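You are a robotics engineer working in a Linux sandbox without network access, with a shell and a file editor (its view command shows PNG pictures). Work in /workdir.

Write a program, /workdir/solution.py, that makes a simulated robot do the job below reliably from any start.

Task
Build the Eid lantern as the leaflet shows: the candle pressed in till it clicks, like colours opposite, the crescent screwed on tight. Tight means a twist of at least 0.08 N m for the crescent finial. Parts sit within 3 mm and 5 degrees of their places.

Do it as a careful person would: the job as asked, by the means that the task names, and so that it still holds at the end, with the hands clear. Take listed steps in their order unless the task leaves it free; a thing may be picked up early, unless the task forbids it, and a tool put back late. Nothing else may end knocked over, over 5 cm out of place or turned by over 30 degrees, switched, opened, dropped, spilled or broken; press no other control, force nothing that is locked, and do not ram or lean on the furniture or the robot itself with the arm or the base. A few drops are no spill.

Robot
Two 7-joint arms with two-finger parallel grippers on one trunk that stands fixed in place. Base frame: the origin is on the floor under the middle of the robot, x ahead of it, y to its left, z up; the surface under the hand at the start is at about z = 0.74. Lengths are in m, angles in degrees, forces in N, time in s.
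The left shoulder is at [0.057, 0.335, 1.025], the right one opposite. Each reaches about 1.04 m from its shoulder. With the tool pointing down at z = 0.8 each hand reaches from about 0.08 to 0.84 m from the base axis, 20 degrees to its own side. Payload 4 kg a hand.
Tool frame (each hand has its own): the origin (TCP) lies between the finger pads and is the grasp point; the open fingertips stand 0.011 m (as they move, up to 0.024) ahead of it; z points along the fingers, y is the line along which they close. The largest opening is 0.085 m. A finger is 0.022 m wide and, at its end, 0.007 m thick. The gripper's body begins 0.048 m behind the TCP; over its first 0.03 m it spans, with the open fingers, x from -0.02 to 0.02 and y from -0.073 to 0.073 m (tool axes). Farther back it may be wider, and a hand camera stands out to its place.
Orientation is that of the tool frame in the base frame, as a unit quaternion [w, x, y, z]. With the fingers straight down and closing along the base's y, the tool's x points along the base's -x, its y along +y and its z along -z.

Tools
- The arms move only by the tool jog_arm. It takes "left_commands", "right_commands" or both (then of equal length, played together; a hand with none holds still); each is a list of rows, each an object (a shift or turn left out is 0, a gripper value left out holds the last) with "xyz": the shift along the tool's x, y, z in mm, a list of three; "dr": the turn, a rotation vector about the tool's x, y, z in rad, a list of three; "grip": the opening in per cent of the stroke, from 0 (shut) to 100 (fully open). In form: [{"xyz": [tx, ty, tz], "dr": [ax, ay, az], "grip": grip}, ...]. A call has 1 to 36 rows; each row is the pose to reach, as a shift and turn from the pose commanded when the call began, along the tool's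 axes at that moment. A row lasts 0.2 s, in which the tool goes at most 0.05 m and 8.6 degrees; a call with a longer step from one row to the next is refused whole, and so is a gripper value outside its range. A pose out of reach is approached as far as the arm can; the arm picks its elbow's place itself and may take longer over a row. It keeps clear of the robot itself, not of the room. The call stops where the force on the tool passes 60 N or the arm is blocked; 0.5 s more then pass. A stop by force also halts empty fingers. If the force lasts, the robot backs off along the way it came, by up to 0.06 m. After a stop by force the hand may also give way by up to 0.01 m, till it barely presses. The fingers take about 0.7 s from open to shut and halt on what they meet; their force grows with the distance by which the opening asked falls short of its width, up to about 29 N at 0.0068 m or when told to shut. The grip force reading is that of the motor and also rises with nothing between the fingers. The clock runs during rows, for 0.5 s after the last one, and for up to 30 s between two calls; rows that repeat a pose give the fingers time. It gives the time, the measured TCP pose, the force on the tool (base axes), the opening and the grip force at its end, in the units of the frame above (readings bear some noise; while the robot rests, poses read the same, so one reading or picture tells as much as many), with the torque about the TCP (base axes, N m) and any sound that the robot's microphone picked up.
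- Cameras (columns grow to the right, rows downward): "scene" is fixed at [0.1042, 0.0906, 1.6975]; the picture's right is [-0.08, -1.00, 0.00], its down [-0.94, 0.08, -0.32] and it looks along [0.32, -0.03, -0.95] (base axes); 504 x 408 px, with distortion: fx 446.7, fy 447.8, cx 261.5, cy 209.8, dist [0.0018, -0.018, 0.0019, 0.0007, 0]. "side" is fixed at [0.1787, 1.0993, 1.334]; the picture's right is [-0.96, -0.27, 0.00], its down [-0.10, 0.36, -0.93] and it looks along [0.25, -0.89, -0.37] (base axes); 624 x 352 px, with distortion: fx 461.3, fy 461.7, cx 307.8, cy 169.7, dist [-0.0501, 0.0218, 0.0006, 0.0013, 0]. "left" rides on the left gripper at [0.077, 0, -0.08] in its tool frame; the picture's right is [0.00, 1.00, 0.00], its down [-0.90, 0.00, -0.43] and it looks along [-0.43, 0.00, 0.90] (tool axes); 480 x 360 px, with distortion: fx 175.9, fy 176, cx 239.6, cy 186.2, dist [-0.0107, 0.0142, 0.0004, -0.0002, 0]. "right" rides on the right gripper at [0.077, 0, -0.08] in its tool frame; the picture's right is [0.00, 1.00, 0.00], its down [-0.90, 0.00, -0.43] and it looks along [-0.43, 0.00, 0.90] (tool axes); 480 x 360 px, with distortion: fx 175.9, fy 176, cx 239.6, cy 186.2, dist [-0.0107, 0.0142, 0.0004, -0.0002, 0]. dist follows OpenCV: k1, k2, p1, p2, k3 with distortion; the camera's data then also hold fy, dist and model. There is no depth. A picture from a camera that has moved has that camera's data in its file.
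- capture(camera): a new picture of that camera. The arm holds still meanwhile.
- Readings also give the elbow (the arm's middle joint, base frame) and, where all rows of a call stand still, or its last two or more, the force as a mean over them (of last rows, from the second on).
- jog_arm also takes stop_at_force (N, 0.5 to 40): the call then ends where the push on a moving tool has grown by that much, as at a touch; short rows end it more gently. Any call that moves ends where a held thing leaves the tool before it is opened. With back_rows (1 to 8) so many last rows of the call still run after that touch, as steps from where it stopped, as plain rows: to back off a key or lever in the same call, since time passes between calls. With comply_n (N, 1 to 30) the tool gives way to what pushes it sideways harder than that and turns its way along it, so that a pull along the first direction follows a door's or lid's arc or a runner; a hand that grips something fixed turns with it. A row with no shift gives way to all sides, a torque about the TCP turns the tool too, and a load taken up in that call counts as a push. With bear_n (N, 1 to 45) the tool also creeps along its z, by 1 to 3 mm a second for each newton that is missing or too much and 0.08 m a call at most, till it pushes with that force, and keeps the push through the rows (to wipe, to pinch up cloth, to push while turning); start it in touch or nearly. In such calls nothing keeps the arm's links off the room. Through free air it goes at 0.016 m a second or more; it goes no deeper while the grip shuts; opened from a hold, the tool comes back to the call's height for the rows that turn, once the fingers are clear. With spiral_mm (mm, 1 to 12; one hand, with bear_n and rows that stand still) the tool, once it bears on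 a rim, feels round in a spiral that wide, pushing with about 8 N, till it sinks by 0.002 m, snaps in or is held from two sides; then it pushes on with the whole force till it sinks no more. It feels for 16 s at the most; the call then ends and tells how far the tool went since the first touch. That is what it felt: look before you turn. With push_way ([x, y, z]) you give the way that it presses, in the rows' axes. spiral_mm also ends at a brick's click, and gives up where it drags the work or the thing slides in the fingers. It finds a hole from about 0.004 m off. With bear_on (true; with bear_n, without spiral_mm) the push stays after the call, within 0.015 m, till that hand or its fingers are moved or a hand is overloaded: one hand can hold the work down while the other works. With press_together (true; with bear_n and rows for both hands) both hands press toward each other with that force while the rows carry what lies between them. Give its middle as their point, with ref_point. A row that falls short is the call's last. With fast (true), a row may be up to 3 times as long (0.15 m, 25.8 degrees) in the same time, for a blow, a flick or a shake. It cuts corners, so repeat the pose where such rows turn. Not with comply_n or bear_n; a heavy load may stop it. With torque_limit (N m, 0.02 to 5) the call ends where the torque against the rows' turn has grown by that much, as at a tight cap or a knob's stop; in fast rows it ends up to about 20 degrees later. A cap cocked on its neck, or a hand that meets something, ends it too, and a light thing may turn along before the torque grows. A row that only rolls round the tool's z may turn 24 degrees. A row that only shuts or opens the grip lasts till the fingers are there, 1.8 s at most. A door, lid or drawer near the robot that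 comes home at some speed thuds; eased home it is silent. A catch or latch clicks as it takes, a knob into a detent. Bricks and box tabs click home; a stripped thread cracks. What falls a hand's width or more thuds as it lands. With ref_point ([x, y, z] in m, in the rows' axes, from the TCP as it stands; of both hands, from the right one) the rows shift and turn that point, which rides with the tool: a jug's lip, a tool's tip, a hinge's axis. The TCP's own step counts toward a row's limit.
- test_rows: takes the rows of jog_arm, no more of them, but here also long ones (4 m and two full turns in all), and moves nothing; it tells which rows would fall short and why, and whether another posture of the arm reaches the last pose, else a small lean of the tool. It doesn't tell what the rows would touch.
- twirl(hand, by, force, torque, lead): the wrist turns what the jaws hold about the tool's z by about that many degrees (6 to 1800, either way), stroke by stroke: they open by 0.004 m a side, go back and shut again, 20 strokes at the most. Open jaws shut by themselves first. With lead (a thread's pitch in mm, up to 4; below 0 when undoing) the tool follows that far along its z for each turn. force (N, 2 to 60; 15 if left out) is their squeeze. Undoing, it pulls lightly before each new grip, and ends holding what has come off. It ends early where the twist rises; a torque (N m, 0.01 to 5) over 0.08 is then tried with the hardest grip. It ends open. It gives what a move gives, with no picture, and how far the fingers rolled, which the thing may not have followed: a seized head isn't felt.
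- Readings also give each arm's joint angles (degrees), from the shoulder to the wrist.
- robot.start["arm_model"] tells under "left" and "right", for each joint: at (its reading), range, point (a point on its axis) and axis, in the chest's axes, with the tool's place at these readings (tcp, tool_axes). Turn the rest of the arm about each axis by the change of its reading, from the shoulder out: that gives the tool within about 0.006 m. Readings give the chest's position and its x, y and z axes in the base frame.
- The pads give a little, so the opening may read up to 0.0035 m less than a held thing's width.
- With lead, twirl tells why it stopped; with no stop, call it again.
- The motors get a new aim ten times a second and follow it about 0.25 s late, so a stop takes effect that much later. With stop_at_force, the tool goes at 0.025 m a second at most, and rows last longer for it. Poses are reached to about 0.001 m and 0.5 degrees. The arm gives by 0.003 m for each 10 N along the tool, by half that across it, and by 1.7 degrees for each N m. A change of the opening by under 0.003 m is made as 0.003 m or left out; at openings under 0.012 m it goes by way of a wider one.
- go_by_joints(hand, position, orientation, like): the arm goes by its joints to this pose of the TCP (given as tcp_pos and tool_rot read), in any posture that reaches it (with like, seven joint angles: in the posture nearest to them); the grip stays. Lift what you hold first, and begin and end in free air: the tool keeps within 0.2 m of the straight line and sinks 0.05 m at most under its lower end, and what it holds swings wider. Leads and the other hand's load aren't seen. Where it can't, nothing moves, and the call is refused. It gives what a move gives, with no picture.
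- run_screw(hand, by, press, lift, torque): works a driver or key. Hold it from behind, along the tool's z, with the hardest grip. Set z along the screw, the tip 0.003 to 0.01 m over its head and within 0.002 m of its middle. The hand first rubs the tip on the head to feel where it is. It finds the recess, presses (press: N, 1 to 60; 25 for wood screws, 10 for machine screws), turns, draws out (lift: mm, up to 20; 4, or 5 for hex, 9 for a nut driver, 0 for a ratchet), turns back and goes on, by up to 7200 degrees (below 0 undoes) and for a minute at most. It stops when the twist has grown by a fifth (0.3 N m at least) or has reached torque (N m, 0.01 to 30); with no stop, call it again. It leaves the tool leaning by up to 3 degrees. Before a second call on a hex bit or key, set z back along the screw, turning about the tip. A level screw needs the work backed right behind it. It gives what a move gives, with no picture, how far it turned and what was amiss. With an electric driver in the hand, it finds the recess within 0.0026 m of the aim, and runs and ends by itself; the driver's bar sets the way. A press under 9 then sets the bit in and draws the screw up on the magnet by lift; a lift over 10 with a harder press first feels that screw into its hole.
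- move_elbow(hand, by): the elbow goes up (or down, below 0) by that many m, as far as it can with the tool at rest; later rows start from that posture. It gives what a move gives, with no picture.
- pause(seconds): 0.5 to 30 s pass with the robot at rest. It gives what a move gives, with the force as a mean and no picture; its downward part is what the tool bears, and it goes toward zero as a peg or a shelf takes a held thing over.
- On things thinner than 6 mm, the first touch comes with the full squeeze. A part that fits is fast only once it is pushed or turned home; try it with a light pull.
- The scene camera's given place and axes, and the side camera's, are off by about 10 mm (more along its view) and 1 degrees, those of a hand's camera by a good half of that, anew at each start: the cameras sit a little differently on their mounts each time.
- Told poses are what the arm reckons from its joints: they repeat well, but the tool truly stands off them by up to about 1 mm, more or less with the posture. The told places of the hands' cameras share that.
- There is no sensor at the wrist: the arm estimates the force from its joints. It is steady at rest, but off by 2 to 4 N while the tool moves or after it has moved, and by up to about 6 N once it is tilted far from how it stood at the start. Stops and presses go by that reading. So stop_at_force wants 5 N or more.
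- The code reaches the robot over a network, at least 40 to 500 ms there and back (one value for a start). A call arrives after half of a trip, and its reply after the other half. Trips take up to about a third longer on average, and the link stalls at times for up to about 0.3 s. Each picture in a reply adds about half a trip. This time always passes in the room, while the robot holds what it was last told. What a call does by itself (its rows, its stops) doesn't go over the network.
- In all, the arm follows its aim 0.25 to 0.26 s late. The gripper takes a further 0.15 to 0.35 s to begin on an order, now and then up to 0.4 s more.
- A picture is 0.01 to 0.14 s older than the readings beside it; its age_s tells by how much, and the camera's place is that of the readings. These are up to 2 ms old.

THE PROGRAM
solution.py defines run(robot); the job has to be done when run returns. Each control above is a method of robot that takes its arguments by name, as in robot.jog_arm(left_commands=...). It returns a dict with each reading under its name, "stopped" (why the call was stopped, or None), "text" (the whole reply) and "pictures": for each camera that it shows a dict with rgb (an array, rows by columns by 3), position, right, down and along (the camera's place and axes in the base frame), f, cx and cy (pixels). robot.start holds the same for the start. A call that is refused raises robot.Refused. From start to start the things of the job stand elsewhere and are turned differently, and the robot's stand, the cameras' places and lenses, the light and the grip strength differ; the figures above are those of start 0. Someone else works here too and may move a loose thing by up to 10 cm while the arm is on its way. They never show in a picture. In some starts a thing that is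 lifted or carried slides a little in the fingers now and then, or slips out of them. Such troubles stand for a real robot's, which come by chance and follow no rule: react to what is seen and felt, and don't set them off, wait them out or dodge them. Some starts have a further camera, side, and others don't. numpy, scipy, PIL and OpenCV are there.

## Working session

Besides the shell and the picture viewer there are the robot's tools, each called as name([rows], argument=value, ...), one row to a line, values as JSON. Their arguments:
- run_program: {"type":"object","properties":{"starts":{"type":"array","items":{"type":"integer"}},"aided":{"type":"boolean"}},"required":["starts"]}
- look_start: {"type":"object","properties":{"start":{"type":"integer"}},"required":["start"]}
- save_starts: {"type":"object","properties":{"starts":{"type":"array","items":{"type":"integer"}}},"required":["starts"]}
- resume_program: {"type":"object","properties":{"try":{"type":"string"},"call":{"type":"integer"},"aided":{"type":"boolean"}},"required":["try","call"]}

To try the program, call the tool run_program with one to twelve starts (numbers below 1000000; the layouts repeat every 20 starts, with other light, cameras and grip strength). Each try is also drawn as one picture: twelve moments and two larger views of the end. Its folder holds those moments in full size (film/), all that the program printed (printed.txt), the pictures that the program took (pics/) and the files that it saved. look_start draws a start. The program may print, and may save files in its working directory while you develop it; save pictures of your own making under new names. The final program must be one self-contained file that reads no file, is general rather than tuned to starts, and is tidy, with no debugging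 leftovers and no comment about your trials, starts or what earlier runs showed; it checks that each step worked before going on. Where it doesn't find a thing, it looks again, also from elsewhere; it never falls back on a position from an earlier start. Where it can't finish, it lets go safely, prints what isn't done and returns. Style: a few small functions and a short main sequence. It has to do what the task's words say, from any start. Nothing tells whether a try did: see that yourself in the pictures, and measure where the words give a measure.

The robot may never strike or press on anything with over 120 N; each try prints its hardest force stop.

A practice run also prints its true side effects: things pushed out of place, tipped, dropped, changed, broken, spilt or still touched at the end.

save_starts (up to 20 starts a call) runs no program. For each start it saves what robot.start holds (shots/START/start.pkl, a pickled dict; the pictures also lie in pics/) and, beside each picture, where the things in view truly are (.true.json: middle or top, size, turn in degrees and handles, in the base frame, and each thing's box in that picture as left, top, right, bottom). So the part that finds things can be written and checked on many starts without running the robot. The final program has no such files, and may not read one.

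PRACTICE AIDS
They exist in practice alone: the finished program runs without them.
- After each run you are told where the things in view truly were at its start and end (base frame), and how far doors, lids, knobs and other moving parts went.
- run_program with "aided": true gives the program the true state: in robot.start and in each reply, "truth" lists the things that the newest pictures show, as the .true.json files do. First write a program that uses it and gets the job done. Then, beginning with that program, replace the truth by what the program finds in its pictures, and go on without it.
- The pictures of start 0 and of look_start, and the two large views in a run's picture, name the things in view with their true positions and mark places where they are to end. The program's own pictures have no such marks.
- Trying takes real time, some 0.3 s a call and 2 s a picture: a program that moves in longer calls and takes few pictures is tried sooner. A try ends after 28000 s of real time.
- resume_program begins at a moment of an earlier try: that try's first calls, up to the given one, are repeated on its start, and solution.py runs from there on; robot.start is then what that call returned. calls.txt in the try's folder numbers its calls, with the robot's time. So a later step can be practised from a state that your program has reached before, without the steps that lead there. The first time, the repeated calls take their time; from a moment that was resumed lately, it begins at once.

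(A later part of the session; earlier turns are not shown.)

resume_program(try="006_start0", call=338, aided=true)

```text
start 0: the program ran to its end; ended at 550 s after 31 calls; force stops 0; side effects: none; picture: runs/010_start0/film.png
truly, at the start (base frame, m): corner post middle [0.472, 0.277, 0.812], turned -90.0 degrees; corner post middle [0.472, 0.212, 0.812], turned -90.0 degrees; corner post middle [0.542, 0.277, 0.812], turned -90.0 degrees; corner post middle [0.542, 0.212, 0.812], turned -90.0 degrees; red window pane middle [0.472, -0.163, 0.797], turned -90.0 degrees; blue window pane middle [0.472, -0.263, 0.797], turned -90.0 degrees; red window pane middle [0.542, -0.263, 0.797], turned -90.0 degrees; blue window pane middle [0.542, -0.163, 0.797], turned -90.0 degrees; lantern roof middle [0.336, 0.188, 0.778], turned 121.0 degrees; battery candle middle [0.364, 0.05, 0.764], turned 23.0 degrees; crescent finial middle [0.326, -0.139, 0.759], turned 94.0 degrees; lantern jig middle [0.427, 0.007, 0.751], turned -90.0 degrees; lantern base middle [0.467, 0.007, 0.759], turned -90.0 degrees; leaflet middle [0.77, -0.041, 0.873], turned -104.0 degrees
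truly, at the end (base frame, m): corner post middle [0.509, 0.048, 0.816], turned -90.0 degrees; corner post middle [0.508, -0.034, 0.816], turned -90.0 degrees; corner post middle [0.427, 0.049, 0.816], turned -90.0 degrees; corner post middle [0.426, -0.033, 0.816], turned -90.0 degrees; red window pane middle [0.426, 0.008, 0.817], turned -91.0 degrees; blue window pane middle [0.468, 0.048, 0.817], turned -1.0 degrees; lantern roof middle [0.467, 0.007, 0.902], turned 88.0 degrees; crescent finial middle [0.467, 0.007, 0.945], turned 158.0 degrees; lantern base middle [0.467, 0.007, 0.759], turned -90.0 degrees; lantern jig middle [0.427, 0.007, 0.751], turned -90.0 degrees; leaflet middle [0.77, -0.041, 0.873], turned -104.0 degrees
0)]
  TRUE [('lant', [0.467, 0.007, 0.902], 89.0, 0)]
recentre cmd [467.    7.  956.4] is [467.    7.3 956.3] F [-0.1, 0.0, -0.3] T [-0.1, 0.07, 0.15] o 0.0388 j7 -59.5 
twirl cmd [467.4   7.2 955.1] is [467.4   7.2 955.1] F [-0.1, -1.5, -1.3] T [0.11, -0.07, 0.1] o 0.0388 j7 -52.8 fingers rolled: 720.0 | strokes: 6
{'stopped': None, 'time': 464.5, 'fingers rolled': 720.0, 'strokes': 6, 'pictures': {}}
  TRUE [('cres', [0.467, 0.007, 0.947], 171.0, 0)]
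  TRUE [('lant', [0.467, 0.007, 0.902], 89.0, 0)]
recentre cmd [467.    7.  954.4] is [467.1   6.3 955.3] F [0.6, -1.5, -0.7] T [0.22, 0.11, 0.19] o 0.0388 j7 -53.5 
twirl cmd [466.6   7.2 953.7] is [466.6   7.2 953.7] F [1.7, -0.7, -0.9] T [0.04, 0.29, 0.08] o 0.0388 j7 -53.7 fingers rolled: 720.0 | strokes: 6
{'stopped': None, 'time': 526.1, 'fingers rolled': 720.0, 'strokes': 6, 'pictures': {}}
  TRUE [('cres', [0.467, 0.007, 0.945], 177.0, 0)]
  TRUE [('lant', [0.467, 0.007, 0.902], 89.0, 0)]
recentre cmd [467.    7.  952.4] is [466.5   7.2 952.5] F [2.1, -0.6, -0.4] T [0.01, 0.4, 0.15] o 0.0388 j7 -53.6 
twirl cmd [467.4   7.  952.5] is [467.4   7.  952.5] F [0.1, 1.4, -2.2] T [-0.31, 0.14, 0.1] o 0.0388 j7 -71.6 fingers rolled: 11.0 | strokes: 2 | stopped: the twist at the wrist rose to the torque asked for
{'stopped': 'the twist at the wrist rose to the torque asked for', 'time': 539.5, 'fingers rolled': 11.0, 'strokes': 2, 'pictures': {}}
  TRUE [('cres', [0.467, 0.007, 0.945], 160.0, 0)]
  TRUE [('lant', [0.467, 0.007, 0.902], 90.0, 0)]
grip cmd [467.4   7.  952.5] is [467.    7.  952.9] F [1.6, 0.7, -0.1] T [-0.14, 0.2, 0.11] o 0.0256 j7 -45.3 
turn cmd [467.4   7.  952.5] is [466.6   7.1 953.3] F [1.0, 0.9, -0.8] T [-0.29, 0.17, 0.06] o 0.0256 j7 -47.1 
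turn cmd [467.4   7.  952.5] is [466.5   7.3 953.3] F [0.4, 0.2, -1.1] T [-0.06, 0.08, 0.33] o 0.0256 j7 -48.4 
turn cmd [467.4   7.  952.5] is [467.    7.3 953.3] F [0.4, 0.2, -0.8] T [-0.05, 0.16, 0.39] o 0.0256 j7 -50.2 
turn cmd [467.4   7.  952.5] is [467.5   7.4 953.2] F [0.2, 0.2, -0.8] T [0.08, 0.12, 0.4] o 0.026 j7 -52.0 
turn cmd [467.4   7.  952.5] is [467.3   7.5 953.2] F [0.1, 0.3, -0.7] T [-0.02, 0.07, 0.34] o 0.026 j7 -53.7 
turn cmd [467.4   7.  952.5] is [467.2   7.6 953.2] F [-0.2, 0.3, -1.3] T [-0.04, 0.07, 0.3] o 0.026 j7 -55.4 
  TRUE [('cres', [0.467, 0.007, 0.945], 157.0, 0)]
  TRUE [('lant', [0.467, 0.007, 0.903], 87.0, 0)]
  TRUE [('lant', [0.467, 0.007, 0.759], -90.0, 0)]
  TRUE [('cres', [0.467, 0.007, 0.945], 158.0, 0)]
```

```bash
cd /workdir; cat > dev/m1.py <<'E'
import numpy as np, cv2, pickle
from scipy.spatial.transform import Rotation

DOWN=np.diag([-1.,1,-1]); UP=np.array([0,0,1.])
def rot(axis,deg): return Rotation.from_euler(axis,deg,degrees=True).as_matrix()
def tool_axes(ang): return rot('ZYX',[ang[0],ang[1],-ang[2]])@DOWN
def vec(*a): return np.array(a,float)
class Hand:
    def __init__(s,bot,side):
        s.bot,s.side=bot,side; s.sign=1 if side=='left' else -1; s.ang=np.zeros(3); s.sync()
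    def read(s,k): return s.bot.last[f'{s.side}_{k}']
    def pose(s):
        return np.array(s.read('tcp_pos')),Rotation.from_quat(s.read('tool_rot'),scalar_first=True).as_matrix()
    def sync(s):
        s.p,R=s.pose(); y,p,r=Rotation.from_matrix(R@DOWN).as_euler('ZYX',degrees=True)
        s.ang=vec(s.ang[0]+(y-s.ang[0]+180)%360-180,p,-r)
    def play(s,rows,grip=None,**kw):
        while rows:
            part,rows=rows[:36],rows[36:]
            R=tool_axes(s.ang)
            cmd=[{'xyz':(1000*R.T@(p-s.p)).tolist(),'dr':Rotation.from_matrix(R.T@tool_axes(a)).as_rotvec().tolist(),**({} if grip is None else {'grip':grip})} for p,a in part]
            r=s.bot.call('jog_arm',**{s.side+'_commands':cmd},**kw)
            s.p,s.ang=part[-1]
            if r['stopped'] or np.linalg.norm(s.pose()[0]-s.p)>0.008:
                if not kw: print('SHORT',s.side,s.p.round(4),s.ang.round(1),s.pose()[0],s.read('joint angles'),brief(r))
                s.sync(); break
        return r
    def go(s,*way,step=0.04,grip=None,**kw):
        rows=[]; p0,a0=s.p,s.ang
        for w in way:
            p1,a1=w if isinstance(w,tuple) else (w,a0)
            p1,a1=np.array(p1,float),np.array(a1,float)
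            n=int(np.ceil(max(np.linalg.norm(p1-p0)/step,np.abs(a1-a0).sum()/8,1e-6)))
            rows+=[(p0+(p1-p0)*i/n,a0+(a1-a0)*i/n) for i in range(1,n+1)]
            p0,a0=p1,a1
        return s.play(rows,grip,**kw)
    def travel(s,p,ang,z=0.94,**kw):
        h=max(z,min(s.p[2],p[2]))
        return s.go(vec(s.p[0],s.p[1],max(h,s.p[2])),(vec(p[0],p[1],max(h,p[2])),ang),p,**kw)
    def grip(s,g): s.play([(s.p,s.ang)],g); return s.read('opening')
class Bot:
    def __init__(s,robot):
        s.robot=robot; s.last=dict(robot.start); s.L=Hand(s,'left'); s.R=Hand(s,'right'); s.n=0
    def call(s,name,**kw):
        r=getattr(s.robot,name)(**kw); s.last.update(r); return r
    def shot(s,cam,tag):
        r=s.call('capture',camera=cam); p=r['pictures'][cam]; s.n+=1
        pickle.dump({'pic':p,'cam':cam,'last':{k:v for k,v in s.last.items() if k!='pictures'}},open(f's{s.n:03d}_{tag}.pkl','wb'))
        return p
def brief(r):
    return ' | '.join(l for l in r['text'].split('\n') if not l.startswith(('left_','right_','chest','time','left j','right j')))[:150]
def things(b,name): return [t for t in b.last['truth'] if name in t['name']]
def near(b,name,p):
    t=things(b,name)
    return min(t,key=lambda t:np.linalg.norm(np.array(t['centre'])-p)) if t else None
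def held(b,H,name,tag):
    b.shot(H.side,tag); p,R=H.pose(); t=near(b,name,p-[0,0,0.04])
    if t is None: print(tag,'not seen',H.read('opening')); return None
    d=R.T@(np.array(t['centre'])-p)
    print(f"{tag:10s} t={b.last['time']:.0f} inhand",(d*1000).round(1),'yaw',round((t['yaw']-H.ang[0]+45)%90-45,1),'tilt',t['tilt'],'open',H.read('opening'),H.read('finger_force'))
    return t
def aim(target,dist,ang,off=(0,0)):
    R=tool_axes(ang); a=R@rot('y',off[0])@rot('x',off[1])@vec(-0.43,0,0.9)
    return target-a*dist-R@vec(0.077,0,-0.08)
E
cat > dev/e8.py <<'E'
def park(H,base): H.travel(vec(0.40,H.sign*0.36+base[1]*0.5,1.02),vec(H.sign*60,0,0),grip=100)
def fetch(b,H,name,p,ang,op,tag,zt=0.94):
    H.travel(p+0.07*UP,ang,z=zt,grip=op); b.shot(H.side,tag+'pre'); return near(b,name,p)
def run(robot):
    b=Bot(robot); L,R=b.L,b.R
    base=np.array(things(b,'base')[0]['centre']); top=vec(base[0],base[1],0.766)
    park(L,base); park(R,base); b.shot('scene','scene')
    for H in (L,R):
        s=H.sign
        for k,(ang,d,off) in enumerate([((0,0,0),0.30,(15,0)),((0,0,0),0.16,(15,0)),((60*s,-15,0),0.22,(10,20)),((90*s,20,0),0.24,(20,-15)),((180*s,0,0),0.17,(15,0)),((180*s,0,0),0.28,(30,0)),((90*s,0,20*s),0.22,(5,0))]):
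            ang=vec(*ang); H.travel(aim(top,d,ang,off),ang,z=0.92); b.shot(H.side,f'cal{k}')
        H.travel(vec(base[0]-0.05,base[1]+s*0.19,0.97),vec(s*20,0,0)); b.shot(H.side,'survey')
        park(H,base)
    c=np.array(things(b,'candle')[0]['centre']) if things(b,'candle') else np.array([t for t in robot.start['truth'] if 'candle' in t['name']][0]['centre'])
    ang=vec(-10 if c[0]>0.33 else -170,0,0)
    R.travel(aim(c,0.22,ang,(20,0)),ang); b.shot('right','candlook'); t=near(b,'candle',c); print('candle moved',np.array(t['centre'])-c); c=np.array(t['centre'])
    t=fetch(b,R,'candle',vec(c[0],c[1],0.778),ang,65,'cand'); print('candle moved',np.array(t['centre'])-c); c=np.array(t['centre'])
    R.go(vec(c[0],c[1],0.85),vec(c[0],c[1],0.778),step=0.02); R.grip(0); held(b,R,'candle','cand0')
    R.travel(top+0.055*UP,vec(-10,0,0),z=0.9); t=held(b,R,'candle','cand1')
    if t and R.read('opening')>0.03:
        R.go(R.p+(top-t['centre'])*vec(1,1,0)); r=R.go(R.p-0.04*UP,stop_at_force=25); print('press',R.p,brief(r)); held(b,R,'candle','cand2')
    R.grip(65); R.go(R.p+0.1*UP); park(R,base)
    for k,(q,d) in enumerate(zip([(0.005,0.205),(0.075,0.205),(0.005,0.27),(0.075,0.27)],[(1,-1),(-1,-1),(1,1),(-1,1)])):
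        p=vec(base[0]+q[0],base[1]+q[1],0.855); ang=vec(0,0,0) if k%2 else vec(90,0,0)
        t=fetch(b,L,'post',p,ang,40,f'post{k}'); print('post moved',(np.array(t['centre'])-p)[:2].round(4))
        L.go(p,step=0.02); L.grip(0); held(b,L,'post',f'post{k}a')
        L.go(p+0.025*UP,step=0.01); p=vec(base[0]+0.041*d[0],base[1]+0.041*d[1],0.895)
        L.travel(p,ang,z=1.0); t=held(b,L,'post',f'post{k}b')
        if t and L.read('opening')>0.01:
            L.go(L.p+(p-t['centre'])*vec(1,1,0)); r=L.go(L.p-0.05*UP,stop_at_force=8); print('press',L.p,brief(r)[:60])
            held(b,L,'post',f'post{k}c')
        L.grip(40); L.go(L.p+0.07*UP)
    b.shot('left','posts'); park(L,base)
    for k,(q,d,y) in enumerate([((0.005,-0.17),(1,0),-90),((0.075,-0.27),(-1,0),-90),((0.075,-0.17),(0,1),0),((0.005,-0.27),(0,-1),-180)]):
        p=vec(base[0]+q[0],base[1]+q[1],0.848); ang=vec(-90,0,0)
        t=fetch(b,R,'pane',p,ang,25,f'pane{k}'); print('pane moved',(np.array(t['centre'])-p)[:2].round(4))
        R.go(p,step=0.02); R.grip(0); held(b,R,'pane',f'pane{k}a')
        R.go(p+0.025*UP,step=0.01); p=vec(base[0]+0.041*d[0],base[1]+0.041*d[1],0.995)
        R.travel(p,vec(y,0,0),z=1.0); t=held(b,R,'pane',f'pane{k}b')
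        if t and R.read('opening')>0.001:
            R.go(R.p+(p-t['centre'])*vec(1,1,0)); r=R.go(R.p-0.14*UP,stop_at_force=8); print('press',R.p,brief(r)[:60])
            held(b,R,'pane',f'pane{k}c')
        R.grip(25); R.go(R.p+0.07*UP)
    b.shot('right','panes'); park(R,base)
    b.shot('scene','scene2'); c=np.array([t for t in robot.start['truth'] if 'roof' in t['name']][0]['centre']); ang=vec(180,0,0)
    L.travel(aim(c,0.24,vec(90,0,0),(20,0)),vec(90,0,0)); b.shot('left','rooflook'); t=near(b,'roof',c); print('roof moved',np.array(t['centre'])-c); c=np.array(t['centre'])
    ang=vec(90+(t['yaw']+45)%90-45,0,0)
    t=fetch(b,L,'roof',vec(c[0],c[1],0.81),ang,60,'roof'); print('roof moved',np.array(t['centre'])-c); c=np.array(t['centre'])
    L.go(vec(c[0],c[1],0.88),vec(c[0],c[1],0.81),step=0.02); L.grip(0); t=held(b,L,'roof','roofa')
    p=vec(base[0],base[1],0.96); L.travel(p,vec(90+ang[0]-90-((t['yaw']+45)%90-45),0,0),z=0.98); t=held(b,L,'roof','roofb')
    if t and L.read('opening')>0.02:
        L.go(L.p+(p-t['centre'])*vec(1,1,0)); r=L.go(L.p-0.04*UP,stop_at_force=10); print('press',L.p,brief(r)[:60])
    L.grip(60); L.go(L.p+0.07*UP); b.shot('left','roofc'); park(L,base)
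    c=np.array([t for t in robot.start['truth'] if 'finial' in t['name']][0]['centre'])
    for k,y in enumerate((-20,-110,-200)):
        ang=vec(y,0,0); R.travel(aim(c,0.30-0.02*k,ang,(20,0)),ang,z=1.0); b.shot('right',f'finlook{k}'); t=near(b,'finial',c); print('finial moved',t and np.array(t['centre'])-c)
    R.travel(vec(base[0],base[1],1.0),vec(-90,0,0),z=1.0); b.shot('right','stud')
E
cat dev/m1.py dev/e8.py > solution.py; python3 -c "
exec(open('solution.py').read())
print(tool_axes([0,-25,0])[:,2],tool_axes([0,0,20]))
for ang,d,off in [((0,0,0),0.30,(15,0)),((0,0,0),0.16,(15,0)),((60,-15,0),0.22,(10,20)),((90,20,0),0.24,(20,-15)),((180,0,0),0.17,(15,0)),((180,0,0),0.28,(30,0)),((90,0,20),0.22,(5,0))]:
  p=aim(vec(0,0,0.766),d,vec(*ang),off);print(p.round(3),(p+tool_axes(ang)@vec(0.077,0,-0.08)).round(3))
"
```

```text
[ 0.42261826  0.         -0.90630779] [[-1.          0.          0.        ]
 [ 0.          0.93969262 -0.34202014]
 [ 0.         -0.34202014 -0.93969262]]
[0.022 0.    0.98 ] [-0.055  0.     1.06 ]
[0.048 0.    0.843] [-0.029  0.     0.923]
[-0.066  0.021  0.886] [-0.114 -0.062  0.943]
[0.056 0.1   0.891] [0.056 0.055 0.992]
[-0.046  0.     0.853] [ 0.031 -0.     0.933]
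[-0.099  0.     0.964] [-0.022  0.     1.044]
[-0.043  0.     0.884] [-0.07  -0.077  0.959]
```

```bash
cd /workdir; ls; ls dev runs; cat dev/m1.py; cat dev/e8.py
```

```text
dev
pics
runs
shots
solution.py
start0
v
dev:
e1.py
e2.py
e3.py
e4.py
e5.py
e6.py
e7.py
e8.py
lib0.py
m1.py
meas.py
mont.py
tab.py
tab2.py

runs:
002_start0
003_start0
004_start0
005_start0
006_start0
007_start0
008_start0
009_start0
010_start0
import numpy as np, cv2, pickle
from scipy.spatial.transform import Rotation

DOWN=np.diag([-1.,1,-1]); UP=np.array([0,0,1.])
def rot(axis,deg): return Rotation.from_euler(axis,deg,degrees=True).as_matrix()
def tool_axes(ang): return rot('ZYX',[ang[0],ang[1],-ang[2]])@DOWN
def vec(*a): return np.array(a,float)
class Hand:
    def __init__(s,bot,side):
        s.bot,s.side=bot,side; s.sign=1 if side=='left' else -1; s.ang=np.zeros(3); s.sync()
    def read(s,k): return s.bot.last[f'{s.side}_{k}']
    def pose(s):
        return np.array(s.read('tcp_pos')),Rotation.from_quat(s.read('tool_rot'),scalar_first=True).as_matrix()
    def sync(s):
        s.p,R=s.pose(); y,p,r=Rotation.from_matrix(R@DOWN).as_euler('ZYX',degrees=True)
        s.ang=vec(s.ang[0]+(y-s.ang[0]+180)%360-180,p,-r)
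    def play(s,rows,grip=None,**kw):
        while rows:
            part,rows=rows[:36],rows[36:]
            R=tool_axes(s.ang)
            cmd=[{'xyz':(1000*R.T@(p-s.p)).tolist(),'dr':Rotation.from_matrix(R.T@tool_axes(a)).as_rotvec().tolist(),**({} if grip is None else {'grip':grip})} for p,a in part]
            r=s.bot.call('jog_arm',**{s.side+'_commands':cmd},**kw)
            s.p,s.ang=part[-1]
            if r['stopped'] or np.linalg.norm(s.pose()[0]-s.p)>0.008:
                if not kw: print('SHORT',s.side,s.p.round(4),s.ang.round(1),s.pose()[0],s.read('joint angles'),brief(r))
                s.sync(); break
        return r
    def go(s,*way,step=0.04,grip=None,**kw):
        rows=[]; p0,a0=s.p,s.ang
        for w in way:
            p1,a1=w if isinstance(w,tuple) else (w,a0)
            p1,a1=np.array(p1,float),np.array(a1,float)
            n=int(np.ceil(max(np.linalg.norm(p1-p0)/step,np.abs(a1-a0).sum()/8,1e-6)))
            rows+=[(p0+(p1-p0)*i/n,a0+(a1-a0)*i/n) for i in range(1,n+1)]
            p0,a0=p1,a1
        return s.play(rows,grip,**kw)
    def travel(s,p,ang,z=0.94,**kw):
        h=max(z,min(s.p[2],p[2]))
        return s.go(vec(s.p[0],s.p[1],max(h,s.p[2])),(vec(p[0],p[1],max(h,p[2])),ang),p,**kw)
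    def grip(s,g): s.play([(s.p,s.ang)],g); return s.read('opening')
class Bot:
    def __init__(s,robot):
        s.robot=robot; s.last=dict(robot.start); s.L=Hand(s,'left'); s.R=Hand(s,'right'); s.n=0
    def call(s,name,**kw):
        r=getattr(s.robot,name)(**kw); s.last.update(r); return r
    def shot(s,cam,tag):
        r=s.call('capture',camera=cam); p=r['pictures'][cam]; s.n+=1
        pickle.dump({'pic':p,'cam':cam,'last':{k:v for k,v in s.last.items() if k!='pictures'}},open(f's{s.n:03d}_{tag}.pkl','wb'))
        return p
def brief(r):
    return ' | '.join(l for l in r['text'].split('\n') if not l.startswith(('left_','right_','chest','time','left j','right j')))[:150]
def things(b,name): return [t for t in b.last['truth'] if name in t['name']]
def near(b,name,p):
    t=things(b,name)
    return min(t,key=lambda t:np.linalg.norm(np.array(t['centre'])-p)) if t else None
def held(b,H,name,tag):
    b.shot(H.side,tag); p,R=H.pose(); t=near(b,name,p-[0,0,0.04])
    if t is None: print(tag,'not seen',H.read('opening')); return None
    d=R.T@(np.array(t['centre'])-p)
    print(f"{tag:10s} t={b.last['time']:.0f} inhand",(d*1000).round(1),'yaw',round((t['yaw']-H.ang[0]+45)%90-45,1),'tilt',t['tilt'],'open',H.read('opening'),H.read('finger_force'))
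    return t
def aim(target,dist,ang,off=(0,0)):
    R=tool_axes(ang); a=R@rot('y',off[0])@rot('x',off[1])@vec(-0.43,0,0.9)
    return target-a*dist-R@vec(0.077,0,-0.08)
def park(H,base): H.travel(vec(0.40,H.sign*0.36+base[1]*0.5,1.02),vec(H.sign*60,0,0),grip=100)
def fetch(b,H,name,p,ang,op,tag,zt=0.94):
    H.travel(p+0.07*UP,ang,z=zt,grip=op); b.shot(H.side,tag+'pre'); return near(b,name,p)
def run(robot):
    b=Bot(robot); L,R=b.L,b.R
    base=np.array(things(b,'base')[0]['centre']); top=vec(base[0],base[1],0.766)
    park(L,base); park(R,base); b.shot('scene','scene')
    for H in (L,R):
        s=H.sign
        for k,(ang,d,off) in enumerate([((0,0,0),0.30,(15,0)),((0,0,0),0.16,(15,0)),((60*s,-15,0),0.22,(10,20)),((90*s,20,0),0.24,(20,-15)),((180*s,0,0),0.17,(15,0)),((180*s,0,0),0.28,(30,0)),((90*s,0,20*s),0.22,(5,0))]):
            ang=vec(*ang); H.travel(aim(top,d,ang,off),ang,z=0.92); b.shot(H.side,f'cal{k}')
        H.travel(vec(base[0]-0.05,base[1]+s*0.19,0.97),vec(s*20,0,0)); b.shot(H.side,'survey')
        park(H,base)
    c=np.array(things(b,'candle')[0]['centre']) if things(b,'candle') else np.array([t for t in robot.start['truth'] if 'candle' in t['name']][0]['centre'])
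    ang=vec(-10 if c[0]>0.33 else -170,0,0)
    R.travel(aim(c,0.22,ang,(20,0)),ang); b.shot('right','candlook'); t=near(b,'candle',c); print('candle moved',np.array(t['centre'])-c); c=np.array(t['centre'])
    t=fetch(b,R,'candle',vec(c[0],c[1],0.778),ang,65,'cand'); print('candle moved',np.array(t['centre'])-c); c=np.array(t['centre'])
    R.go(vec(c[0],c[1],0.85),vec(c[0],c[1],0.778),step=0.02); R.grip(0); held(b,R,'candle','cand0')
    R.travel(top+0.055*UP,vec(-10,0,0),z=0.9); t=held(b,R,'candle','cand1')
    if t and R.read('opening')>0.03:
        R.go(R.p+(top-t['centre'])*vec(1,1,0)); r=R.go(R.p-0.04*UP,stop_at_force=25); print('press',R.p,brief(r)); held(b,R,'candle','cand2')
    R.grip(65); R.go(R.p+0.1*UP); park(R,base)
    for k,(q,d) in enumerate(zip([(0.005,0.205),(0.075,0.205),(0.005,0.27),(0.075,0.27)],[(1,-1),(-1,-1),(1,1),(-1,1)])):
        p=vec(base[0]+q[0],base[1]+q[1],0.855); ang=vec(0,0,0) if k%2 else vec(90,0,0)
        t=fetch(b,L,'post',p,ang,40,f'post{k}'); print('post moved',(np.array(t['centre'])-p)[:2].round(4))
        L.go(p,step=0.02); L.grip(0); held(b,L,'post',f'post{k}a')
        L.go(p+0.025*UP,step=0.01); p=vec(base[0]+0.041*d[0],base[1]+0.041*d[1],0.895)
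        L.travel(p,ang,z=1.0); t=held(b,L,'post',f'post{k}b')
        if t and L.read('opening')>0.01:
            L.go(L.p+(p-t['centre'])*vec(1,1,0)); r=L.go(L.p-0.05*UP,stop_at_force=8); print('press',L.p,brief(r)[:60])
            held(b,L,'post',f'post{k}c')
        L.grip(40); L.go(L.p+0.07*UP)
    b.shot('left','posts'); park(L,base)
    for k,(q,d,y) in enumerate([((0.005,-0.17),(1,0),-90),((0.075,-0.27),(-1,0),-90),((0.075,-0.17),(0,1),0),((0.005,-0.27),(0,-1),-180)]):
        p=vec(base[0]+q[0],base[1]+q[1],0.848); ang=vec(-90,0,0)
        t=fetch(b,R,'pane',p,ang,25,f'pane{k}'); print('pane moved',(np.array(t['centre'])-p)[:2].round(4))
        R.go(p,step=0.02); R.grip(0); held(b,R,'pane',f'pane{k}a')
        R.go(p+0.025*UP,step=0.01); p=vec(base[0]+0.041*d[0],base[1]+0.041*d[1],0.995)
        R.travel(p,vec(y,0,0),z=1.0); t=held(b,R,'pane',f'pane{k}b')
        if t and R.read('opening')>0.001:
            R.go(R.p+(p-t['centre'])*vec(1,1,0)); r=R.go(R.p-0.14*UP,stop_at_force=8); print('press',R.p,brief(r)[:60])
            held(b,R,'pane',f'pane{k}c')
        R.grip(25); R.go(R.p+0.07*UP)
    b.shot('right','panes'); park(R,base)
    b.shot('scene','scene2'); c=np.array([t for t in robot.start['truth'] if 'roof' in t['name']][0]['centre']); ang=vec(180,0,0)
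    L.travel(aim(c,0.24,vec(90,0,0),(20,0)),vec(90,0,0)); b.shot('left','rooflook'); t=near(b,'roof',c); print('roof moved',np.array(t['centre'])-c); c=np.array(t['centre'])
    ang=vec(90+(t['yaw']+45)%90-45,0,0)
    t=fetch(b,L,'roof',vec(c[0],c[1],0.81),ang,60,'roof'); print('roof moved',np.array(t['centre'])-c); c=np.array(t['centre'])
    L.go(vec(c[0],c[1],0.88),vec(c[0],c[1],0.81),step=0.02); L.grip(0); t=held(b,L,'roof','roofa')
    p=vec(base[0],base[1],0.96); L.travel(p,vec(90+ang[0]-90-((t['yaw']+45)%90-45),0,0),z=0.98); t=held(b,L,'roof','roofb')
    if t and L.read('opening')>0.02:
        L.go(L.p+(p-t['centre'])*vec(1,1,0)); r=L.go(L.p-0.04*UP,stop_at_force=10); print('press',L.p,brief(r)[:60])
    L.grip(60); L.go(L.p+0.07*UP); b.shot('left','roofc'); park(L,base)
    c=np.array([t for t in robot.start['truth'] if 'finial' in t['name']][0]['centre'])
    for k,y in enumerate((-20,-110,-200)):
        ang=vec(y,0,0); R.travel(aim(c,0.30-0.02*k,ang,(20,0)),ang,z=1.0); b.shot('right',f'finlook{k}'); t=near(b,'finial',c); print('finial moved',t and np.array(t['centre'])-c)
    R.travel(vec(base[0],base[1],1.0),vec(-90,0,0),z=1.0); b.shot('right','stud')
```

```bash
cd /workdir; cat dev/mont.py dev/meas.py; cat shots/0/pics/000_scene.true.json | head -120
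```

```text
import sys,cv2,numpy as np,glob
# mont.py out cols scale rot files...
out,cols,sc,rot=sys.argv[1],int(sys.argv[2]),float(sys.argv[3]),int(sys.argv[4])
ims=[]
for f in sys.argv[5:]:
    if f.endswith('.pkl'):
        import pickle; im=np.ascontiguousarray(pickle.load(open(f,'rb'))['pic']['rgb'][:,:,::-1])
    else: im=cv2.imread(f)
    if rot: im=im[::-1,::-1]
    im=cv2.resize(im,None,fx=sc,fy=sc,interpolation=cv2.INTER_CUBIC)
    cv2.putText(im,f.split('/')[-1][:-4],(4,14),0,0.5,(0,255,255),1)
    ims.append(im)
h=max(i.shape[0] for i in ims); w=max(i.shape[1] for i in ims)
ims=[cv2.copyMakeBorder(i,0,h-i.shape[0],0,w-i.shape[1],0) for i in ims]
while len(ims)%cols: ims.append(np.zeros_like(ims[0]))
cv2.imwrite(out,np.vstack([np.hstack(ims[i:i+cols]) for i in range(0,len(ims),cols)]))
import pickle,numpy as np,cv2,sys
def load(f):
    return pickle.load(open(f,'rb'))
def ortho(p,z,c,half,res=0.00025):
    n=int(2*half/res)
    u,v=np.meshgrid(np.arange(n),np.arange(n))
    P=np.stack([c[0]+half-(v+.5)*res,c[1]+half-(u+.5)*res,np.full(u.shape,z)],-1).reshape(-1,3)
    Rm=np.array([p['right'],p['down'],p['along']]); Q=(P-p['position'])@Rm.T
    K=np.array([[p['f'],0,p['cx']],[0,p['fy'],p['cy']],[0,0,1]])
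    uv=cv2.projectPoints(Q,np.zeros(3),np.zeros(3),K,np.array(p['dist'],float))[0].reshape(n,n,2).astype(np.float32)
    im=cv2.remap(p['rgb'],uv[...,0],uv[...,1],cv2.INTER_CUBIC)[:,:,::-1].copy()
    for k in range(0,n,int(0.01/res)):
        im[k,::4]=(255,255,0); im[::4,k]=(255,255,0)
    return im
{"time_s": 0.0, "things": [{"name": "corner post", "centre": [0.472, 0.277, 0.812], "size": [0.016, 0.016, 0.128], "yaw": -90.0, "tilt": 0, "foot_top_z": [0.748, 0.876], "box": [157, 172, 173, 196]}, {"name": "corner post", "centre": [0.472, 0.212, 0.812], "size": [0.016, 0.016, 0.128], "yaw": -90.0, "tilt": 0, "foot_top_z": [0.748, 0.876], "box": [188, 169, 202, 194]}, {"name": "corner post", "centre": [0.542, 0.277, 0.812], "size": [0.016, 0.016, 0.128], "yaw": -90.0, "tilt": 0, "foot_top_z": [0.748, 0.876], "box": [155, 142, 173, 169]}, {"name": "corner post", "centre": [0.542, 0.212, 0.812], "size": [0.016, 0.016, 0.128], "yaw": -90.0, "tilt": 0, "foot_top_z": [0.748, 0.876], "box": [186, 139, 200, 166]}, {"name": "red window pane", "centre": [0.472, -0.163, 0.797], "size": [0.072, 0.003, 0.102], "yaw": -90.0, "tilt": 0, "foot_top_z": [0.746, 0.848], "box": [345, 156, 385, 177]}, {"name": "blue window pane", "centre": [0.472, -0.263, 0.797], "size": [0.072, 0.003, 0.102], "yaw": -90.0, "tilt": 0, "foot_top_z": [0.746, 0.848], "box": [387, 152, 431, 172]}, {"name": "red window pane", "centre": [0.542, -0.263, 0.797], "size": [0.072, 0.003, 0.102], "yaw": -90.0, "tilt": 0, "foot_top_z": [0.746, 0.848], "box": [382, 123, 424, 145]}, {"name": "blue window pane", "centre": [0.542, -0.163, 0.797], "size": [0.072, 0.003, 0.102], "yaw": -90.0, "tilt": 0, "foot_top_z": [0.746, 0.848], "box": [340, 127, 379, 149]}, {"name": "lantern roof", "centre": [0.336, 0.188, 0.778], "size":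 [0.108, 0.108, 0.065], "yaw": 121.0, "tilt": 0, "foot_top_z": [0.746, 0.811], "box": [180, 216, 247, 283]}, {"name": "battery candle", "centre": [0.364, 0.05, 0.764], "size": [0.038, 0.038, 0.037], "yaw": 23.0, "tilt": 0, "foot_top_z": [0.746, 0.783], "box": [266, 220, 282, 238]}, {"name": "crescent finial", "centre": [0.326, -0.139, 0.759], "size": [0.028, 0.026, 0.038], "yaw": 94.0, "tilt": 90, "foot_top_z": [0.746, 0.772], "box": [353, 227, 369, 247]}, {"name": "lantern jig", "centre": [0.427, 0.007, 0.751], "size": [0.68, 0.31, 0.022], "yaw": -90.0, "tilt": 0, "foot_top_z": [0.74, 0.762], "box": [141, 131, 450, 285]}, {"name": "lantern base", "centre": [0.467, 0.007, 0.759], "size": [0.112, 0.112, 0.026], "yaw": -90.0, "tilt": 0, "foot_top_z": [0.746, 0.772], "box": [261, 158, 315, 211]}, {"name": "leaflet", "centre": [0.77, -0.041, 0.873], "size": [0.42, 0.193, 0.265], "yaw": -104.0, "tilt": 0, "foot_top_z": [0.74, 1.005], "box": [201, -5, 403, 117]}]}
```

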